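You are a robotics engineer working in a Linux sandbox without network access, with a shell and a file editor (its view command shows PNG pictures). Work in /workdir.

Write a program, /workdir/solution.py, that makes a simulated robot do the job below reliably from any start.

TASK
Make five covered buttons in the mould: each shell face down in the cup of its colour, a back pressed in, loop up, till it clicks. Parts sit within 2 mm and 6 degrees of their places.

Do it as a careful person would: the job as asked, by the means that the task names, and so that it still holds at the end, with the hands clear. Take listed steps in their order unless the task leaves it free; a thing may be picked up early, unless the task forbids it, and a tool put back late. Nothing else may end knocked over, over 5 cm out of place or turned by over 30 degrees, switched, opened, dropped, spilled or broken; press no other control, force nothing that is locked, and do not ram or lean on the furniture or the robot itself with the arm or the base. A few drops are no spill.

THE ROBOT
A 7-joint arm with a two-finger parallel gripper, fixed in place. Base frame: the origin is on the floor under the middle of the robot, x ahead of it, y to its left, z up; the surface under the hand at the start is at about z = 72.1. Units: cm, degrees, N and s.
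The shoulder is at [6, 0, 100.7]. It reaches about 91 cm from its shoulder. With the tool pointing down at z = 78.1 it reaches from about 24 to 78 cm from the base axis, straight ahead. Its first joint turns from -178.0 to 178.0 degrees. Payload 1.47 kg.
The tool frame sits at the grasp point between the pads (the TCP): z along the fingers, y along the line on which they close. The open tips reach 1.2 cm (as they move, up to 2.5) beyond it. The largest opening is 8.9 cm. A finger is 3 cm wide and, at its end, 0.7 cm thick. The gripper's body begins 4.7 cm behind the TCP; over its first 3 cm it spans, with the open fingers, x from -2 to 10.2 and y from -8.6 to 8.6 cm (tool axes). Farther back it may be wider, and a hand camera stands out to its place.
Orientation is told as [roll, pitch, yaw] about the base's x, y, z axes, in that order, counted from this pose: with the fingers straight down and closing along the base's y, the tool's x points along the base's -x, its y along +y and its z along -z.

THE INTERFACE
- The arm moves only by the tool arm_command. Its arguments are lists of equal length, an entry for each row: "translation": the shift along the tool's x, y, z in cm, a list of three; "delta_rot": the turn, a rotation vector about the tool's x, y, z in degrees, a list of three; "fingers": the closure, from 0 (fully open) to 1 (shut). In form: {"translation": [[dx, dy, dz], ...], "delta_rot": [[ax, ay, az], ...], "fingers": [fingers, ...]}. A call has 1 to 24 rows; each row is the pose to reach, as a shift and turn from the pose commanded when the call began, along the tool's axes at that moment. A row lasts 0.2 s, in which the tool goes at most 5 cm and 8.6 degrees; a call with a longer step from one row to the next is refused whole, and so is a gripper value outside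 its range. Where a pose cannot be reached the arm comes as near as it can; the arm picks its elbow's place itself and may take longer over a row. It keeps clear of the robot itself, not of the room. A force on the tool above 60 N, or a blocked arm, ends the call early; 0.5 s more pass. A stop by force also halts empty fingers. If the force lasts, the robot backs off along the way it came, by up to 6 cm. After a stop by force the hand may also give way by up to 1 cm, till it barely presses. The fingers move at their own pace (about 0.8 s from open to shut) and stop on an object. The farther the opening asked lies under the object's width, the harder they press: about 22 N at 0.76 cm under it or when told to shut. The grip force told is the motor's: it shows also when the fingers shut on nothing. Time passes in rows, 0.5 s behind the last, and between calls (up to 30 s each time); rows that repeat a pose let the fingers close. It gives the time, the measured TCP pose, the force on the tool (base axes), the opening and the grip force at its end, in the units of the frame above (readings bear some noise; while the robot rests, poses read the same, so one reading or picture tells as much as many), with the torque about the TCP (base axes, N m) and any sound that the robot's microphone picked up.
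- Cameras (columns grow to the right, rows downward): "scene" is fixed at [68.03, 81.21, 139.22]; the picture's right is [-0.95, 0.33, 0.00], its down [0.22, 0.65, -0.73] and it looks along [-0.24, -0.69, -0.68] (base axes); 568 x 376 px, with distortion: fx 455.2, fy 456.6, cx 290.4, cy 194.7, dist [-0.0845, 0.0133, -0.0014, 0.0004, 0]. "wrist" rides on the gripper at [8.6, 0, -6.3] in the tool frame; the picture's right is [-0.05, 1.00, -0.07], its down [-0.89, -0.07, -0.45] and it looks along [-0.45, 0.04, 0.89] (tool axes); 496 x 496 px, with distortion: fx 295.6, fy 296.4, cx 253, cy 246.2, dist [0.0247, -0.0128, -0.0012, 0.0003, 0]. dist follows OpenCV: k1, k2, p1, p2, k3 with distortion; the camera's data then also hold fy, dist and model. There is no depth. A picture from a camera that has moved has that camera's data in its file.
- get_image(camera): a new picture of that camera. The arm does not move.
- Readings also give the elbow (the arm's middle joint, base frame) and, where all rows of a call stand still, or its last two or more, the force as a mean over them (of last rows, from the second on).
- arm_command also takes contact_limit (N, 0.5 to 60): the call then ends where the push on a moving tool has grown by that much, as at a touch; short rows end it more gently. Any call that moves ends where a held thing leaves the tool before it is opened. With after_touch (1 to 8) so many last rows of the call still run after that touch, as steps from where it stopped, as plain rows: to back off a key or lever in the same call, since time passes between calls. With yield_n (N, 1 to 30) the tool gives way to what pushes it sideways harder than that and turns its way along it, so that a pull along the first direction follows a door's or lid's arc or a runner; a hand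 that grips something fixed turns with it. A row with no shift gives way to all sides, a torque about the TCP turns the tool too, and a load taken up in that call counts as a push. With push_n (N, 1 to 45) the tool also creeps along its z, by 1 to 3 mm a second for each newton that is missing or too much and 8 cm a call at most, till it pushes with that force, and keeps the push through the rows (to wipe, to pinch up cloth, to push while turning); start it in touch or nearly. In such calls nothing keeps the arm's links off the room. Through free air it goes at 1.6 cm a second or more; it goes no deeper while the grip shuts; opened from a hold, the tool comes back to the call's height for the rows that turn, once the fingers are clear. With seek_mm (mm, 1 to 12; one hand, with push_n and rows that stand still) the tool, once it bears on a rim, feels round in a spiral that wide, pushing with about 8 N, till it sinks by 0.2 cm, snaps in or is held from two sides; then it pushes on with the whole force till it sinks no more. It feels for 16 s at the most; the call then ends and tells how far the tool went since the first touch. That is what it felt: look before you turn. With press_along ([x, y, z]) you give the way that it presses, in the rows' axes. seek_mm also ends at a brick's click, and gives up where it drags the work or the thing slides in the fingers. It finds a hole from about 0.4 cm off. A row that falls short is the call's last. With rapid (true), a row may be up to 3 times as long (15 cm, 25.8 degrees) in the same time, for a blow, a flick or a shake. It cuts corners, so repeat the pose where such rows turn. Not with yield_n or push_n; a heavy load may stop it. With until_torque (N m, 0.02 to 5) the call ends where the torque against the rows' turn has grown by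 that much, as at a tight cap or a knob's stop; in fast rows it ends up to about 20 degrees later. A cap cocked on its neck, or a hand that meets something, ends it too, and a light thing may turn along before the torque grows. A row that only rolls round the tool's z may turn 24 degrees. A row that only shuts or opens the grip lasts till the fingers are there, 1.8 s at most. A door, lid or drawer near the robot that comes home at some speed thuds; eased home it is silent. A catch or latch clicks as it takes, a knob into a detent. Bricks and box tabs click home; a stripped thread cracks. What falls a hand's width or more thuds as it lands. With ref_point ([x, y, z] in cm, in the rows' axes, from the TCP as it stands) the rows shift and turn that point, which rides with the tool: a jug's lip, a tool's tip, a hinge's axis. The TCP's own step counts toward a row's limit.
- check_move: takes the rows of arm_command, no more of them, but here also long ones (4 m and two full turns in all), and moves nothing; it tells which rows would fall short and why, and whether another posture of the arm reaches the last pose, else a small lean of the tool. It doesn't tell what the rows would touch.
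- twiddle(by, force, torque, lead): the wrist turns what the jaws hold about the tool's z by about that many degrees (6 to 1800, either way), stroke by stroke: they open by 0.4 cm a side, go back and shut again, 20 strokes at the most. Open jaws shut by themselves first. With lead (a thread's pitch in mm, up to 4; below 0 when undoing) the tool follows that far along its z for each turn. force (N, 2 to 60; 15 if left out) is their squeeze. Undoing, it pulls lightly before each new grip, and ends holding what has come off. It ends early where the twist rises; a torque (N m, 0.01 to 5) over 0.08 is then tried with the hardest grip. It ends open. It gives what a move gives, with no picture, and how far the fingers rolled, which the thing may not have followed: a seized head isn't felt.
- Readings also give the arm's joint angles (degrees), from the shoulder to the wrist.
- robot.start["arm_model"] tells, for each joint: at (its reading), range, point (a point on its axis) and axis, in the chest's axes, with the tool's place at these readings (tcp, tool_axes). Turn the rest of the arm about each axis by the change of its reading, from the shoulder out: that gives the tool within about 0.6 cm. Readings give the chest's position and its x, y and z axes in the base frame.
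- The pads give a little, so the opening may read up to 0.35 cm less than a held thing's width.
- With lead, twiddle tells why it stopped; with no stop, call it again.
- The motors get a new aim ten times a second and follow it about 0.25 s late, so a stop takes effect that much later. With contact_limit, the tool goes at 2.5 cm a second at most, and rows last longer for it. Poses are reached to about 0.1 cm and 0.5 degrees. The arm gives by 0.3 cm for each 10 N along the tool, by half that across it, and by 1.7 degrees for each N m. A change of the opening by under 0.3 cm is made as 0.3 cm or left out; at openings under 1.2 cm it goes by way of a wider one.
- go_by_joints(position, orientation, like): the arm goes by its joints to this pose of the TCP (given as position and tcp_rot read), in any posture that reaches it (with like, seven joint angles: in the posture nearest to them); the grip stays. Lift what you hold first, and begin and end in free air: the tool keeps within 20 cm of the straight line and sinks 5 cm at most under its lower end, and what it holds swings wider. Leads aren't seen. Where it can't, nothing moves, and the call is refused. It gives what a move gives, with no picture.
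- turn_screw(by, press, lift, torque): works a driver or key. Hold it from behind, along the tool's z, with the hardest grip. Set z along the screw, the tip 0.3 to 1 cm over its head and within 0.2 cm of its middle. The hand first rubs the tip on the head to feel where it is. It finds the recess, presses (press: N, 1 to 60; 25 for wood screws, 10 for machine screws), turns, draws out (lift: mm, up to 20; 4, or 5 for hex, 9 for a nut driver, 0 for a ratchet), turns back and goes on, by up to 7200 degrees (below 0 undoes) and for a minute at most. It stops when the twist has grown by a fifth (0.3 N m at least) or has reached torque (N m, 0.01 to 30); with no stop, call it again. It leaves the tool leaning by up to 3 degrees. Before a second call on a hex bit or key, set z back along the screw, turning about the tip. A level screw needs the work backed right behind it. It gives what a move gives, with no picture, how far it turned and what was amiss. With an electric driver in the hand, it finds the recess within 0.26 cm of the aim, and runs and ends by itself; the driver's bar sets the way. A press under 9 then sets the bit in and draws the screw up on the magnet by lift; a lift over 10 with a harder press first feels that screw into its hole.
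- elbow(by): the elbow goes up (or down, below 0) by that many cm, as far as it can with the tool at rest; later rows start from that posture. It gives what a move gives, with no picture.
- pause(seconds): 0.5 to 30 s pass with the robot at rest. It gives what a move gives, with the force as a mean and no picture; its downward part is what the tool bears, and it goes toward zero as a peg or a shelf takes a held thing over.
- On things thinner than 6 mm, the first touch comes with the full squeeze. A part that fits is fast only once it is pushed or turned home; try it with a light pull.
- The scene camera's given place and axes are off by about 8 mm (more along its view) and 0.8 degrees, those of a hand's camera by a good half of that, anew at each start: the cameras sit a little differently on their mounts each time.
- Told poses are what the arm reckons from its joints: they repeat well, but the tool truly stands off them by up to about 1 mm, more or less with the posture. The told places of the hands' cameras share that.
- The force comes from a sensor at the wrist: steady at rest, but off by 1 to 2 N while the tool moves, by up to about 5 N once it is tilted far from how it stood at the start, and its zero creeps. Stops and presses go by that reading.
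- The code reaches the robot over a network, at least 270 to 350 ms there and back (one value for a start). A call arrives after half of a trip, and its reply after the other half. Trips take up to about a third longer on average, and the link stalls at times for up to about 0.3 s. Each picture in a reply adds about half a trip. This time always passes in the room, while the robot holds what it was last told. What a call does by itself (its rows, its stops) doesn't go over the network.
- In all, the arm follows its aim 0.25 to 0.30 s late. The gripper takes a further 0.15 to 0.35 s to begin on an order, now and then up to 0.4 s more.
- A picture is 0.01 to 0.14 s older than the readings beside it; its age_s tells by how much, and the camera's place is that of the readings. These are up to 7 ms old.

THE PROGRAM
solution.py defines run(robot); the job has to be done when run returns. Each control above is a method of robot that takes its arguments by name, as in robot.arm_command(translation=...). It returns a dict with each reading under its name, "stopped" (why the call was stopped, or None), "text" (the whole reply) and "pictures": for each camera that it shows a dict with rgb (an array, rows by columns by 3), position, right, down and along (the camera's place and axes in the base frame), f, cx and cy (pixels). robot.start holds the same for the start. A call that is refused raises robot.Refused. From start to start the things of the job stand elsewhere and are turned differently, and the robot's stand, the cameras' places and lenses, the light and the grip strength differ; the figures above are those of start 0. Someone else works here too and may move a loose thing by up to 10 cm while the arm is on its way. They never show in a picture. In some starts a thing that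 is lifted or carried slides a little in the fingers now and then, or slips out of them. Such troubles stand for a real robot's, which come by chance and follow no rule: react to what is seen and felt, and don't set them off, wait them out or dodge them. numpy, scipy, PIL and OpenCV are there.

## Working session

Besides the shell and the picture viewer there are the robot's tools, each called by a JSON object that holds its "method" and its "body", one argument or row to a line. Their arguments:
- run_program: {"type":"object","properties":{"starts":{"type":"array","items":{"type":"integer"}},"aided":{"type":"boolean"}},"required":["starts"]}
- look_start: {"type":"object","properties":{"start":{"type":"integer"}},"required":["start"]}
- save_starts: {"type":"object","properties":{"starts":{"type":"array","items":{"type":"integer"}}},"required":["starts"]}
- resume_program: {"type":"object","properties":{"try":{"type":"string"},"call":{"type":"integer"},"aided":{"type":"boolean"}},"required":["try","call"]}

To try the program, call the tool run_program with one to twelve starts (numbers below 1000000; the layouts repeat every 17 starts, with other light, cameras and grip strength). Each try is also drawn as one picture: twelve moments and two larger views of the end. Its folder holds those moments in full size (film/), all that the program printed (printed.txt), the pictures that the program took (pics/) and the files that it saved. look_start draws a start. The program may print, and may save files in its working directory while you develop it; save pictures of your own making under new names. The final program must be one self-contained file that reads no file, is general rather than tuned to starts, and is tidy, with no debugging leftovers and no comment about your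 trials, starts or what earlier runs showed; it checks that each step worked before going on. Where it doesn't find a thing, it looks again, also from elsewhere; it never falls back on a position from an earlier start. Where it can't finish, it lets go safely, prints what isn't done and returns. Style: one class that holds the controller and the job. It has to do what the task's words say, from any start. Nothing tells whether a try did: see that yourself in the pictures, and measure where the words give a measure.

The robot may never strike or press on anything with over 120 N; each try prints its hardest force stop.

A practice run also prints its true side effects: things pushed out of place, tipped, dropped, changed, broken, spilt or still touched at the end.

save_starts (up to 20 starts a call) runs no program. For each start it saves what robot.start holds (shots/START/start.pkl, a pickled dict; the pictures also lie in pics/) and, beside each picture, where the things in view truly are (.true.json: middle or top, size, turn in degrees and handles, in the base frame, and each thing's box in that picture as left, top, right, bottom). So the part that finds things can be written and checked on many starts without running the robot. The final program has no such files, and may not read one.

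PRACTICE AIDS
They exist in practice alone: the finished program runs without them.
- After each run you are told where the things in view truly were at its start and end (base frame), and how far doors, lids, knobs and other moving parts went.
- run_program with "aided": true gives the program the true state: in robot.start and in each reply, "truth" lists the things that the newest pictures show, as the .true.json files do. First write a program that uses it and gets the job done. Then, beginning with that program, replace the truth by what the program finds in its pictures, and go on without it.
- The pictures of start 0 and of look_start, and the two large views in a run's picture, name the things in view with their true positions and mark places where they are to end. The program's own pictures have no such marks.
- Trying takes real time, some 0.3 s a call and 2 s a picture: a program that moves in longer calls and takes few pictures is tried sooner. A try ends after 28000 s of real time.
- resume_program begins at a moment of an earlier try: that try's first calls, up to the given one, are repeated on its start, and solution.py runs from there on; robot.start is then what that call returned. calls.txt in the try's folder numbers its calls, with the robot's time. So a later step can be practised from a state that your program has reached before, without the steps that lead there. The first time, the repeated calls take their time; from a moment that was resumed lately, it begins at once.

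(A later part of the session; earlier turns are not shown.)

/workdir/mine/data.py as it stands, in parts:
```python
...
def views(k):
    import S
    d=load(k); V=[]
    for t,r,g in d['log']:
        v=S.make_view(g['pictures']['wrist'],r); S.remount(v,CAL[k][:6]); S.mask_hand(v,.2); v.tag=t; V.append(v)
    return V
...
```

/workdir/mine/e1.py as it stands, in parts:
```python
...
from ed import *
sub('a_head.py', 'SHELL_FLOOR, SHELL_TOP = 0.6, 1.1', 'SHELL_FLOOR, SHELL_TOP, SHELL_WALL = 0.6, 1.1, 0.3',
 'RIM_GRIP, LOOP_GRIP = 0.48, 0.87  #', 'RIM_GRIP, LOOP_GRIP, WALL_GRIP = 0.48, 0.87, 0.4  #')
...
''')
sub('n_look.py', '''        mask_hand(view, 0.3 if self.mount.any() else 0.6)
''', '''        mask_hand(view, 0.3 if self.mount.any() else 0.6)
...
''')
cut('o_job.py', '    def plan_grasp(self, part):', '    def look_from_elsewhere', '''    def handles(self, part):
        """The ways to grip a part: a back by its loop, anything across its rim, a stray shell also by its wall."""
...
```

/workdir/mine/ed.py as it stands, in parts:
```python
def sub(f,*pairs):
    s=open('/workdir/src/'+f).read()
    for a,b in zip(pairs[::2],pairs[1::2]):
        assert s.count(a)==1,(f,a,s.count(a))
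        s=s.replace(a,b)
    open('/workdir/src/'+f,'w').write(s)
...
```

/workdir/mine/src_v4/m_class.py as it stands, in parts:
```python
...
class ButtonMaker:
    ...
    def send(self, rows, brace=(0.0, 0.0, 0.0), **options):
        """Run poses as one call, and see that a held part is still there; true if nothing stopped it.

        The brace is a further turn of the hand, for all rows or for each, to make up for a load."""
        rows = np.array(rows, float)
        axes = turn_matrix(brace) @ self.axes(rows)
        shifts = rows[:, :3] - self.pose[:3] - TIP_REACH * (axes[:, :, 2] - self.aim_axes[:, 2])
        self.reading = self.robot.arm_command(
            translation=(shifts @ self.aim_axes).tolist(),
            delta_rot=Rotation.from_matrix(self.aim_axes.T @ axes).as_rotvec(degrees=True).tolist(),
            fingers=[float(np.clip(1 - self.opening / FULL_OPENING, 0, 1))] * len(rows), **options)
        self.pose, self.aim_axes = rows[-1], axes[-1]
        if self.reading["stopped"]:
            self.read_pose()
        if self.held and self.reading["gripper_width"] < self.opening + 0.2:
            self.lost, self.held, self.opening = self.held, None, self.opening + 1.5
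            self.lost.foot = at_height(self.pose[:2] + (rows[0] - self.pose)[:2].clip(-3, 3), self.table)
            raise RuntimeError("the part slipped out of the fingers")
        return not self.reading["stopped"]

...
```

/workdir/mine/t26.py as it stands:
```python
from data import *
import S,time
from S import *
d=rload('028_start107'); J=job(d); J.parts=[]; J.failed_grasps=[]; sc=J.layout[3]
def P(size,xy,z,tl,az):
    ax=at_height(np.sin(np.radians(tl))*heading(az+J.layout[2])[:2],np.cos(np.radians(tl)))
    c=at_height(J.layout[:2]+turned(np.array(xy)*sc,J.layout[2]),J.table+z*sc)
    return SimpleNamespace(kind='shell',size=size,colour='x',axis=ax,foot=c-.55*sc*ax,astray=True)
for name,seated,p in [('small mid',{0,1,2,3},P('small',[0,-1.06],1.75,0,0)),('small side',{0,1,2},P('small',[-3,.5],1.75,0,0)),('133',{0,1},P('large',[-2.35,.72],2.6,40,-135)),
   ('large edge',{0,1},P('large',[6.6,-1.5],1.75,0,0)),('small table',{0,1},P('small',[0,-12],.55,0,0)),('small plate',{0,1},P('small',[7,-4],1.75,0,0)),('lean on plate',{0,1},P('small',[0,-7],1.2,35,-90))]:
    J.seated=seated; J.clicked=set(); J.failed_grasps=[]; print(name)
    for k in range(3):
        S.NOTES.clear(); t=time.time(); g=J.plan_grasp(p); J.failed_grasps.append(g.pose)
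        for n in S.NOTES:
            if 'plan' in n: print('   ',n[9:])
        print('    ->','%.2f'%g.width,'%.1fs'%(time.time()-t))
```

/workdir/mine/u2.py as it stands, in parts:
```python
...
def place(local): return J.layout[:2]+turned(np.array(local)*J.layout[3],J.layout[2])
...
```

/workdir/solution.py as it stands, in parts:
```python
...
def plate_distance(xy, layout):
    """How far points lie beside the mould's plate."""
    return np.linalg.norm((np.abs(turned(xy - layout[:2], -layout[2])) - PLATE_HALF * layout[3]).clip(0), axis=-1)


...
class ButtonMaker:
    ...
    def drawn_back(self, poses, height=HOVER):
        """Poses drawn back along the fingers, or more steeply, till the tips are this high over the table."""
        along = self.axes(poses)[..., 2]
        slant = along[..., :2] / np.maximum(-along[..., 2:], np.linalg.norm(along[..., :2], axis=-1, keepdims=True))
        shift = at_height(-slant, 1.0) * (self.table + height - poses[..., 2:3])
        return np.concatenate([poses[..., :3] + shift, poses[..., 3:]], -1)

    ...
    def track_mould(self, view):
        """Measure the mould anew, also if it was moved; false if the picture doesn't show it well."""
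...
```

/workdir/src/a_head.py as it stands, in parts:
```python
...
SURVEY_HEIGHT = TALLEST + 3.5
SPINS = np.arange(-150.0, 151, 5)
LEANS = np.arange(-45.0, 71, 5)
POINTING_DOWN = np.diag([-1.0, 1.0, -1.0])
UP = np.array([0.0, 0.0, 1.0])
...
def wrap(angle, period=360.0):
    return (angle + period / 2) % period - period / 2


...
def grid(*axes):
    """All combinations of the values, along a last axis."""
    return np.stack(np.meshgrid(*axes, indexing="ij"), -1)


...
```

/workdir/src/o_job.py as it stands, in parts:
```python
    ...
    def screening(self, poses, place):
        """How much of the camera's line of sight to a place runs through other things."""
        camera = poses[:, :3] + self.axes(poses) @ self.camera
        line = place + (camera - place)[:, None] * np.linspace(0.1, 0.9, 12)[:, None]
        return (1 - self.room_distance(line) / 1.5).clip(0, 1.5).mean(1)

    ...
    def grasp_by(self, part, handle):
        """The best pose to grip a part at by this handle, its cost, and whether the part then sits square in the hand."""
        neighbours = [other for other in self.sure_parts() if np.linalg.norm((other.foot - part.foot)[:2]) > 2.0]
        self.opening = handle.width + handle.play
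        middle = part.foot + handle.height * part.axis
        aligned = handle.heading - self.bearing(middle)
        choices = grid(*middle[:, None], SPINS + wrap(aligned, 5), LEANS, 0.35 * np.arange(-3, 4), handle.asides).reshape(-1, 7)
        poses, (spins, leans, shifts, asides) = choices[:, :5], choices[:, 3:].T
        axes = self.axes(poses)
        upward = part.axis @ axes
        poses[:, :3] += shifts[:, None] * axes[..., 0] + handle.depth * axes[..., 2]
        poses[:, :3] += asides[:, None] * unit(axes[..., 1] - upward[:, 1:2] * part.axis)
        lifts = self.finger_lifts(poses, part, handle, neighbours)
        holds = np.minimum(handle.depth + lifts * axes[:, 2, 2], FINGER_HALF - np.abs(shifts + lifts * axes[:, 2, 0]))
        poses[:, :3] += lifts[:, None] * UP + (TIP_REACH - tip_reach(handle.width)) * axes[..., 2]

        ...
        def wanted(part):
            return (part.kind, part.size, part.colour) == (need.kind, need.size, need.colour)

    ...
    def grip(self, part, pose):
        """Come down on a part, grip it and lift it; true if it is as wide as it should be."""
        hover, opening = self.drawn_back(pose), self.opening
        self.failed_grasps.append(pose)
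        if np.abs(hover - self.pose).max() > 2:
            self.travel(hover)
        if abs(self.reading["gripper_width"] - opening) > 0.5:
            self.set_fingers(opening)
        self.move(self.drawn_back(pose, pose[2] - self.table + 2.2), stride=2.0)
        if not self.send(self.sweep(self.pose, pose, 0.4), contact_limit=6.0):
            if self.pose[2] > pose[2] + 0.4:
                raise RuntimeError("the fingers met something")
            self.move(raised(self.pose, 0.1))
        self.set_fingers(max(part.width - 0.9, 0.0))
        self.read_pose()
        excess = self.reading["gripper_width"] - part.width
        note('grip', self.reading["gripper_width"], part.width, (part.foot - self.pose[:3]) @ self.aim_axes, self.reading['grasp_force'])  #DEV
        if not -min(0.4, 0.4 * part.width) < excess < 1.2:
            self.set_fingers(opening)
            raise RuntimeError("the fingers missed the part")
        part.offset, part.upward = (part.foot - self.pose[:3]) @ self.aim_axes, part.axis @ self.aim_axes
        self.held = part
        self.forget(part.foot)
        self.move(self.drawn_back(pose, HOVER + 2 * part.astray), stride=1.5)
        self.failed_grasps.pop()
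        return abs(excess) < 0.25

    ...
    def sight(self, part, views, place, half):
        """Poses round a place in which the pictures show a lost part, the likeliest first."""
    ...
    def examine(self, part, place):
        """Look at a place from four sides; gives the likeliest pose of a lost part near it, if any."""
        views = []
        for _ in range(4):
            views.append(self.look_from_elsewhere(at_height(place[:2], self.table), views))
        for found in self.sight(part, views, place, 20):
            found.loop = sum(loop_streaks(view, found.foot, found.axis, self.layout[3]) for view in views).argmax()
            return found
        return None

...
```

```bash
cd /workdir && cp mine/final_v2.py solution.py; for r in runs/032_*; do echo $r; grep -E "DROP|sight|TROUBLE|GIVE|plan wall|grip |set down" $r/notes.txt | sed -n '/DROP/,$p' | grep -v purpose | cut -c1-118 | head -42; done
```

```text
runs/032_start107
c94 p28 t196 DROP shell large 2 [2.72 -0.18] 5.50 0.00
c104 p32 t208 sight 4885 [[[51.65 19.21 2.16] 41.32 0.81] [[51.65 19.21 2.16] 41.27 0.81] [[51.64 19.23 2.06] 36.73 0.
c104 p32 t208 plan wall [53.15 17.24 75.74 -32.84 0.00] shift 1.05 1.74 lift 0.13 hold 0.27 False 0.94 [0.66 -0.06 -0.
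c108 p32 t234 grip 3.75 3.77 [0.36 0.10 0.37] 22.60
c113 p32 t248 set down [64.69 20.02 73.00 -50.00 40.00] 0.01 3.34
c124 p36 t263 sight 4398 [[[64.72 20.04 -0.06] 1.15 0.84] [[64.71 20.04 -0.07] 2.37 0.61] [[54.30 15.25 1.88] 13.32 0.
c129 p37 t285 grip 3.75 3.77 [-0.05 -0.01 0.54] 23.20
c142 p40 t309 grip 2.85 2.88 [-0.04 -0.04 0.63] 23.20
c145 p40 t314 DROP shell small 3 [-2.96 0.49] 3.40 0.00
c155 p44 t326 sight 4489 [[[53.87 24.72 1.26] 10.61 0.90] [[53.86 25.05 1.81] 40.64 0.61] [[50.21 25.68 1.82] 15.13 0.
c155 p44 t326 plan wall [53.71 23.19 75.87 -68.85 40.00] shift 1.05 1.29 lift 0.17 hold 0.24 False 1.08 [0.49 -0.03 -0
c160 p44 t354 grip 0.24 0.30 [-1.82 -1.29 0.61] 24.70
c165 p44 t365 set down [42.73 30.01 73.00 -70.00 30.00] -0.07 1.32
c175 p48 t377 sight 4996 [[[42.96 29.99 -0.00] 3.41 0.85] [[42.98 30.01 -0.02] 5.67 0.82] [[42.77 29.96 0.91] 54.92 0.
c180 p49 t401 grip 2.88 2.88 [0.03 0.08 0.64] 27.50
c193 p52 t426 grip 2.88 2.88 [0.05 -0.03 0.64] 22.80
c196 p52 t432 DROP shell small 4 [-0.03 -1.13] 3.40 0.00
c206 p56 t444 sight 4339 [[[51.66 22.26 1.18] 0.75 0.84] [[51.61 22.35 1.31] 11.13 0.73] [[49.22 19.49 2.09] 27.25 0.3
c206 p56 t444 plan wall [51.14 20.64 75.67 -2.38 -35.00] shift -1.05 1.29 lift 0.15 hold 0.26 False 1.03 [-0.58 -0.01 
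c210 p56 t470 grip 0.21 0.30 [1.70 -1.30 0.58] 24.50
c211 p56 t471 TROUBLE the part slipped out of the fingers stopped in row 4: the held thing left the tool; the commande
c220 p60 t484 sight 4379 [[[51.48 22.28 1.20] 3.05 0.86] [[49.16 19.64 1.67] 12.27 0.31] [[49.48 19.74 2.37] 2.10 0.25
c220 p60 t484 plan wall [51.77 23.98 75.70 101.06 35.00] shift 1.05 1.29 lift 0.15 hold 0.26 False 1.05 [0.61 -0.02 -0
c225 p60 t515 grip 0.21 0.30 [-1.76 -1.35 0.56] 24.30
c230 p60 t527 set down [64.71 20.01 73.00 100.00 35.00] -0.10 3.20
c240 p64 t541 sight 4444 [[[64.78 20.06 -0.03] 2.21 0.84] [[49.16 19.70 1.65] 14.95 0.34] [[49.62 19.72 2.13] 15.92 0.
c245 p65 t566 grip 2.88 2.88 [-0.08 0.03 0.55] 27.40
runs/032_start116
c74 p21 t158 DROP shell large 1 [2.83 0.54] 5.50 0.00
c84 p25 t170 sight 4939 [[[44.13 37.15 2.39] 2.33 0.86] [[44.12 37.15 2.39] 2.51 0.85] [[42.72 40.70 1.73] 5.67 0.22]]
c84 p25 t170 plan wall [43.44 35.22 76.26 -98.69 30.00] shift 1.05 1.71 lift 0.15 hold 0.27 False 0.97 [0.52 -0.03 -0.
c88 p25 t197 grip 3.67 3.73 [0.05 0.04 0.27] 28.00
c93 p25 t208 set down [39.50 24.11 72.46 -140.00 0.00] -0.02 2.14
c103 p29 t221 sight 3712 [[[39.49 24.18 -0.03] 0.49 0.83] [[42.23 38.73 2.86] 55.42 0.24] [[43.63 41.30 2.35] 170.31 0
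c108 p30 t242 grip 3.71 3.73 [0.05 -0.00 0.49] 22.30
c121 p33 t268 grip 3.67 3.73 [0.08 0.01 0.54] 27.80
c124 p33 t275 DROP shell large 2 [0.36 -0.90] 5.50 0.00
c134 p37 t287 sight 4591 [[[41.45 37.13 2.35] 21.28 0.90] [[41.46 37.13 2.37] 23.05 0.88] [[48.05 37.90 2.67] 176.89 0
c134 p37 t287 plan wall [39.92 35.46 75.76 -46.94 -10.00] shift -1.05 1.71 lift 0.16 hold 0.25 False 0.97 [-0.52 -0.03
c138 p37 t311 grip 3.71 3.73 [1.34 0.04 0.47] 23.60
c140 p37 t315 TROUBLE the part slipped out of the fingers stopped in row 7: the held thing left the tool; the commande
c149 p41 t326 sight 2640 [[[30.47 35.26 0.02] 3.12 0.86] [[30.47 35.26 0.02] 2.98 0.86] [[30.48 35.26 0.02] 1.63 0.78]
c149 p41 t326 plan wall [29.94 33.30 73.91 -105.52 30.00] shift 1.05 1.71 lift 0.14 hold 0.28 False 0.97 [0.53 -0.04 -
c153 p41 t349 grip 3.67 3.73 [-0.03 -0.05 0.31] 22.90
c158 p41 t362 set down [39.52 24.09 72.46 0.00 0.00] -0.08 3.12
c168 p45 t378 sight 2457 [[[39.58 24.08 -0.04] 2.37 0.91] [[39.59 24.08 -0.05] 1.05 0.87] [[47.57 36.93 2.98] 160.54 0
c173 p46 t396 grip 3.71 3.73 [0.02 -0.01 0.53] 23.00
c186 p49 t425 grip 2.85 2.84 [0.87 0.05 0.51] 23.00
c191 p49 t438 set down [25.49 54.15 72.46 -130.00 -30.00] -0.02 0.09
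c198 p50 t452 grip 2.85 2.84 [-0.01 0.02 0.60] 27.20
c201 p50 t458 DROP shell small 3 [-2.95 0.47] 3.40 0.00
c211 p54 t470 sight 4324 [[[39.14 39.94 1.13] 3.20 0.80] [[39.14 39.94 1.12] 4.15 0.78] [[37.35 36.85 2.20] 24.38 0.40
c211 p54 t470 plan wall [37.77 41.02 75.07 41.45 35.00] shift 1.05 -1.27 lift 0.23 hold 0.21 False 1.18 [0.57 -0.06 -0
c215 p54 t497 grip 0.23 0.30 [-1.83 1.28 0.53] 24.40
c220 p54 t509 set down [29.49 52.15 72.46 50.00 35.00] -0.06 3.36
c230 p58 t524 sight 1747 [[[29.42 52.31 -0.02] 3.07 0.78] [[29.43 52.31 -0.02] 2.82 0.78] [[29.67 52.19 0.66] 63.73 0.
c235 p59 t543 grip 2.85 2.84 [0.02 -0.05 0.52] 23.40
c237 p59 t547 TROUBLE the part slipped out of the fingers stopped in row 4: the held thing left the tool; the commande
c246 p63 t559 sight 1762 [[[27.07 49.91 -0.09] 4.59 0.83] [[27.08 49.93 -0.06] 4.21 0.79] [[37.83 46.52 1.75] 100.24 0
c251 p64 t578 grip 2.81 2.84 [-0.05 0.00 0.62] 23.70
c264 p67 t604 grip 2.85 2.84 [0.05 -0.01 0.58] 22.60
c267 p67 t610 DROP shell small 4 [2.98 0.52] 3.40 0.00
c277 p71 t622 sight 4063 [[[44.42 36.95 1.72] 15.31 0.75] [[44.10 36.86 2.05] 28.50 0.48] [[44.52 36.96 2.19] 35.82 0.
c277 p71 t622 plan wall [43.89 35.26 75.48 -8.92 -20.00] shift -1.05 1.27 lift 0.11 hold 0.30 False 1.16 [-0.52 -0.17 
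c281 p71 t648 grip 0.20 0.30 [1.69 -1.13 0.76] 23.90
c286 p71 t662 set down [29.45 51.82 72.46 60.00 -30.00] -0.36 9.56
c296 p75 t677 sight 2052 [[[29.18 51.93 -0.02] 2.31 0.78] [[29.18 51.94 -0.01] 3.01 0.78] [[29.10 52.15 1.43] 62.59 0.
c301 p76 t698 grip 2.85 2.84 [-0.09 0.02 0.55] 23.40
runs/032_start119
c64 p20 t136 DROP shell large 1 [0.34 -2.12] 5.50 0.00
c74 p24 t148 sight 5423 [[[58.27 18.91 2.38] 10.41 0.89] [[58.30 18.84 2.94] 35.11 0.43] [[58.31 18.82 2.70] 43.04 0.3
c74 p24 t148 plan wall [56.99 20.62 75.79 55.82 25.00] shift 1.05 -1.72 lift 0.14 hold 0.27 False 0.94 [0.57 0.05 -0.8
c78 p24 t173 grip 3.70 3.74 [0.23 -0.06 0.26] 22.30
c83 p24 t185 set down [51.68 10.51 72.09 -100.00 -10.00] -0.05 0.42
c93 p28 t198 sight 5095 [[[51.57 10.56 -0.10] 0.89 0.84] [[51.56 10.53 -0.14] 4.11 0.64] [[51.75 10.38 0.31] 36.33 0.4
c98 p29 t223 grip 3.73 3.74 [0.06 0.05 0.51] 27.40
c111 p32 t253 grip 3.73 3.74 [0.08 0.07 0.54] 22.70
c114 p32 t258 DROP shell large 2 [-0.48 -1.47] 5.50 0.00
c124 p36 t273 sight 4985 [[[57.97 20.14 1.96] 36.12 0.85] [[58.10 20.01 1.88] 44.89 0.20] [[65.77 17.89 2.13] 26.88 0.
c124 p36 t273 plan wall [59.08 18.01 74.69 -39.65 0.00] shift 1.05 1.72 lift 0.14 hold 0.26 False 0.93 [0.59 -0.05 -0.
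c128 p36 t299 grip 0.20 0.30 [-1.76 -1.58 0.66] 24.20
c129 p36 t301 TROUBLE the part slipped out of the fingers None
c138 p40 t314 sight 4903 [[[57.97 20.15 1.94] 34.49 0.86] [[57.98 20.14 1.72] 20.72 0.24] [[64.68 19.20 4.17] 118.58 0
c138 p40 t314 plan wall [59.09 17.98 75.11 -42.29 20.00] shift 1.05 1.72 lift 0.11 hold 0.30 False 1.26 [0.81 -0.10 -0
c142 p40 t338 grip 0.20 0.30 [-2.08 -1.51 0.38] 24.20
c147 p40 t351 set down [59.66 4.53 72.09 -60.00 50.00] -0.37 7.80
c157 p44 t366 sight 3595 [[[59.81 4.85 -0.10] 2.28 0.89] [[59.96 4.70 0.28] 33.18 0.46] [[65.66 18.09 1.54] 7.83 0.32]
c162 p45 t387 grip 3.70 3.74 [-0.04 0.01 0.59] 22.30
c175 p48 t415 grip 2.81 2.85 [0.09 -0.04 0.56] 23.90
c180 p48 t428 set down [71.68 -1.47 72.09 -150.00 -10.00] 0.01 0.28
c187 p49 t441 grip 2.84 2.85 [-0.02 -0.03 0.52] 23.10
c190 p49 t448 DROP shell small 3 [0.04 -1.08] 3.40 0.00
c200 p53 t464 sight 4673 [[[58.89 20.00 1.14] 1.87 0.84] [[58.89 20.01 1.14] 1.79 0.83] [[55.81 20.83 2.40] 38.26 0.38
c200 p53 t464 plan wall [60.53 20.35 74.73 38.83 35.00] shift 1.05 1.28 lift 0.15 hold 0.26 False 0.99 [0.58 -0.03 -0.
c204 p53 t491 grip 0.20 0.30 [-1.79 -1.23 0.57] 24.40
c209 p53 t503 set down [53.68 8.53 72.09 60.00 35.00] -0.07 1.94
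c219 p57 t515 sight 3518 [[[53.59 8.44 -0.07] 2.63 0.81] [[53.54 8.67 0.40] 35.42 0.59] [[55.67 20.49 2.02] 10.75 0.31
c225 p58 t539 grip 2.84 2.85 [-0.05 0.03 0.61] 23.50
c238 p61 t565 grip 2.84 2.85 [0.02 -0.07 0.58] 22.30
c241 p61 t572 DROP shell small 4 [0.10 -0.96] 3.40 0.00
c252 p65 t587 sight 4370 [[[58.88 19.74 1.10] 0.57 0.85] [[58.86 19.71 1.10] 2.93 0.84] [[59.13 19.60 2.05] 57.36 0.38
c252 p65 t587 plan wall [60.48 20.22 74.77 45.80 40.00] shift 1.05 1.28 lift 0.16 hold 0.25 False 1.08 [0.64 0.00 -0.7
c256 p65 t612 grip 0.20 0.30 [-1.84 -1.29 0.49] 24.50
c261 p65 t625 set down [55.56 6.50 72.09 60.00 40.00] -0.09 0.43
c271 p69 t638 sight 3014 [[[55.56 6.37 -0.05] 1.47 0.79] [[55.52 6.39 -0.08] 3.44 0.73] [[59.25 16.05 2.64] 177.17 0.2
c276 p70 t661 grip 2.81 2.85 [0.05 0.04 0.52] 23.40
runs/032_start122
c88 p24 t196 DROP shell large 2 [0.02 -0.88] 5.50 0.00
c98 p28 t210 sight 4368 [[[46.40 44.36 2.32] 2.27 0.87] [[46.40 44.36 2.33] 2.52 0.86] [[52.18 47.55 2.62] 174.43 0.35
c98 p28 t210 plan wall [48.25 45.07 75.74 -81.27 30.00] shift 1.05 -1.65 lift 0.16 hold 0.26 False 0.98 [0.51 0.04 -0.
c102 p28 t235 grip 3.56 3.60 [-0.06 -0.03 0.21] 27.60
c107 p28 t246 set down [48.35 33.22 72.02 -110.00 0.00] 0.03 2.12
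c117 p32 t260 sight 3613 [[[48.41 33.22 0.05] 4.51 0.70] [[48.30 33.26 0.35] 23.94 0.34] [[48.32 33.33 0.44] 25.77 0.3
c122 p33 t282 grip 3.56 3.60 [0.07 -0.10 0.49] 22.60
c135 p36 t312 grip 1.87 2.75 [-1.65 -0.00 -0.02] 0.00
c136 p36 t314 TROUBLE the fingers missed the part None
c147 p39 t334 grip 2.72 2.75 [-1.26 0.11 0.43] 27.80
c152 p39 t347 set down [30.35 45.23 72.02 -60.00 30.00] 0.04 0.26
c159 p40 t360 grip 2.72 2.75 [-0.02 0.09 0.63] 22.20
c162 p40 t368 DROP shell small 3 [3.00 0.55] 3.40 0.00
c172 p44 t383 sight 4043 [[[49.19 45.56 1.16] 3.09 0.82] [[49.01 45.39 1.54] 44.20 0.38] [[49.21 45.81 1.99] 60.34 0.3
c172 p44 t383 plan wall [47.62 45.92 74.64 71.95 35.00] shift 1.05 -1.22 lift 0.17 hold 0.25 False 1.04 [0.53 0.01 -0.
c176 p44 t406 grip 0.20 0.30 [-1.82 1.21 0.58] 24.10
c181 p44 t418 set down [50.35 33.23 72.02 70.00 30.00] -0.04 2.21
c191 p48 t431 sight 3592 [[[50.35 33.24 0.05] 5.50 0.75] [[50.29 33.41 0.52] 34.05 0.61] [[43.22 42.26 2.11] 25.21 0.3
c196 p49 t453 grip 2.75 2.75 [0.02 0.03 0.70] 27.60
c209 p52 t480 grip 2.75 2.75 [-0.03 0.06 0.61] 22.60
c212 p52 t485 DROP shell small 4 [-3.02 0.45] 3.40 0.00
c223 p56 t502 sight 3949 [[[43.50 45.68 1.24] 12.09 0.75] [[48.95 42.24 2.92] 165.00 0.31] [[48.97 42.09 2.64] 175.93 
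c223 p56 t502 plan wall [42.10 45.81 74.87 75.68 35.00] shift 1.05 -1.22 lift 0.18 hold 0.25 False 1.25 [0.44 0.15 -0.
c227 p56 t526 grip 0.00 0.30 [-1.78 1.08 0.79] 21.20
c228 p56 t527 TROUBLE the fingers missed the part None
c237 p60 t541 sight 3750 [[[43.57 45.77 1.22] 4.47 0.76] [[43.69 45.89 1.77] 29.91 0.39] [[49.00 42.05 2.68] 173.52 0.
c237 p60 t541 plan wall [41.97 46.23 74.79 62.57 40.00] shift 1.05 -1.22 lift 0.27 hold 0.18 False 1.54 [0.61 -0.07 -0
c241 p60 t567 grip 0.20 0.30 [-1.87 1.24 0.44] 24.60
c246 p60 t580 set down [48.40 33.04 72.02 60.00 35.00] -0.05 4.68
c256 p64 t592 sight 3722 [[[48.36 33.19 0.02] 2.19 0.74] [[48.31 32.98 0.76] 56.23 0.37] [[49.03 41.68 2.05] 10.17 0.2
c261 p65 t616 grip 2.72 2.75 [-0.03 0.04 0.54] 27.00
```

```bash
cd /workdir && cat > mine/e3.py <<'E'
import sys; sys.path.insert(0,'mine')
from ed import *
sub('m_class.py', 'self.reading["gripper_width"] < self.opening + 0.2:', 'self.reading["gripper_width"] < self.opening + min(0.2, self.held.width / 3):')
sub('o_job.py', '-min(0.4, 0.4 * part.width) < excess', '-min(0.4, 0.55 * part.width) < excess',
'''        for found in self.sight(part, views, place, 20):
''', '''        if plate_distance(place[:2], self.layout) == 0:
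            self.track_mould(views[0])
        for found in self.sight(part, views, place, 20):
''',
'''        choices = grid(*middle[:, None], SPINS + wrap(aligned, 5), LEANS, 0.35 * np.arange(-3, 4), handle.asides).reshape(-1, 7)
''', '''        choices = grid(*middle[:, None], SPINS + wrap(aligned, 5), LEANS, PAD_SHIFTS, handle.asides).reshape(-1, 7)
''')
sub('a_head.py', 'POINTING_DOWN = np', 'PAD_SHIFTS = 0.35 * np.arange(-3, 4)  # across the width of the fingers\nPOINTING_DOWN = np')
E
python3 mine/e3.py && sh mk.sh final && python3 mine/lint.py solution.py; awk '{ if (length($0)>124) print FNR": "$0 }' solution.py; for r in runs/032_*; do grep " track " $r/notes.txt | awk '{printf "%s ", $NF}'; echo; done; grep -A3 -B6 "grip 1.87" runs/032_start122/notes.txt | cut -c1-200;  grep -A12 "grip 1.87" runs/032_start122/notes.txt | grep seen | cut -c1-200
```

```text
unused run
no such attr set()
unused {'__init__', 'work'}
longest 126 1500
924:         for distance, aside, lean in ((42, -18, 25), (52, -42, 25), (74, -40, 30), (62, -22, 28), (77, -18, 36), (74, 0, 30),
1108:         costs += (1 if handle.name == "loop" else 10) * upward[:, 1] ** 2 + self.screening(self.drawn_back(poses), part.foot)
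1147:             return min(part.trust, 0.8) * (1.0 if wanted(part) else doubt) - 0.001 * np.linalg.norm(part.foot - self.pose[:3])
0.98 0.97 0.97 0.94 0.90 0.93 0.97 0.94 0.93 0.93 0.91 
0.92 0.93 0.91 0.88 0.90 0.89 0.31 0.97 0.97 0.95 0.97 0.96 
0.98 0.96 0.94 0.94 0.94 0.96 0.94 0.95 0.28 0.92 0.94 0.94 
0.96 0.91 0.93 0.93 0.89 0.84 0.89 0.89 0.96 0.95 0.95 
c130 p35 t298 STEP 3 False
c130 p35 t298 best [47.22 67.52 73.57 -53.94 70.00] 4.13
c130 p35 t298 plan rim [47.22 67.52 73.57 -53.94 70.00] shift 0.35 0.00 lift 0.34 hold 0.34 False 1.92 [0.94 0.00 -0.34]
c132 p36 t305 seen [46.66 67.47 72.02] [[shell small yellow [46.66 67.44] 1.00 0.09]]
c132 p36 t305 best [47.22 67.49 73.57 -53.93 70.00] 4.16
c132 p36 t305 plan rim [47.22 67.49 73.57 -53.93 70.00] shift 0.35 0.00 lift 0.34 hold 0.34 False 1.92 [0.94 0.00 -0.34]
c135 p36 t312 grip 1.87 2.75 [-1.65 -0.00 -0.02] 0.00
c136 p36 t314 TROUBLE the fingers missed the part None
c137 p36 t315 STEP 3 False
c137 p36 t315 best [47.45 67.51 73.40 -53.93 55.00] 4.40
c140 p37 t320 seen [46.66 67.44 72.02] []
c142 p38 t322 seen [46.66 67.44 72.02] [[shell small yellow [39.93 73.28] 1.00 0.11]]
c144 p39 t326 seen [39.93 73.28 72.02] [[shell small yellow [39.93 73.28] 1.00 0.07]]
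```

```bash
cd /workdir && cat > mine/e4.py <<'E'
import sys; sys.path.insert(0,'mine')
from ed import *
sub('n_look.py', '''in ((42, -18, 25), (52, -42, 25), (74, -40, 30), (62, -22, 28), (77, -18, 36), (74, 0, 30),
                                      (77, 18, 36), (62, 22, 28), (74, 40, 30), (52, 42, 25), (42, 18, 25)):''', 'in SURVEY_STOPS:')
sub('a_head.py', 'SPINS = np.arange', '''# Distance from the shoulder, bearing from the mould's, and lean.
SURVEY_STOPS = ((42, -18, 25), (52, -42, 25), (74, -40, 30), (62, -22, 28), (77, -18, 36), (74, 0, 30),
                (77, 18, 36), (62, 22, 28), (74, 40, 30), (52, 42, 25), (42, 18, 25))
SPINS = np.arange''')
sub('o_job.py', ''' * upward[:, 1] ** 2 + self.screening(self.drawn_back(poses), part.foot)
''', ''' * upward[:, 1] ** 2
        costs += self.screening(self.drawn_back(poses), part.foot)
''', '''            return min(part.trust, 0.8) * (1.0 if wanted(part) else doubt) - 0.001 * np.linalg.norm(part.foot - self.pose[:3])
''', '''            distance = np.linalg.norm(part.foot - self.pose[:3])
            return min(part.trust, 0.8) * (1.0 if wanted(part) else doubt) - 0.001 * distance
''')
E
python3 mine/e4.py && sh mk.sh final && python3 mine/lint.py solution.py; grep -nE "note\(|DEV|truth|open\(" solution.py; cp solution.py mine/final_v3.py; rm -rf mine/src_v5; cp -r src mine/src_v5; (cd mine && python3 t26.py | tail -2)
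```

```text
unused run
no such attr set()
unused {'__init__', 'work'}
longest 123 1504
    plan wall [44.38 22.37 74.38 142.24 0.00] shift 1.05 -1.29 lift 0.15 hold 0.25 False 0.92 [0.57 0.05 -0.82]
    -> 2.87 1.8s
```

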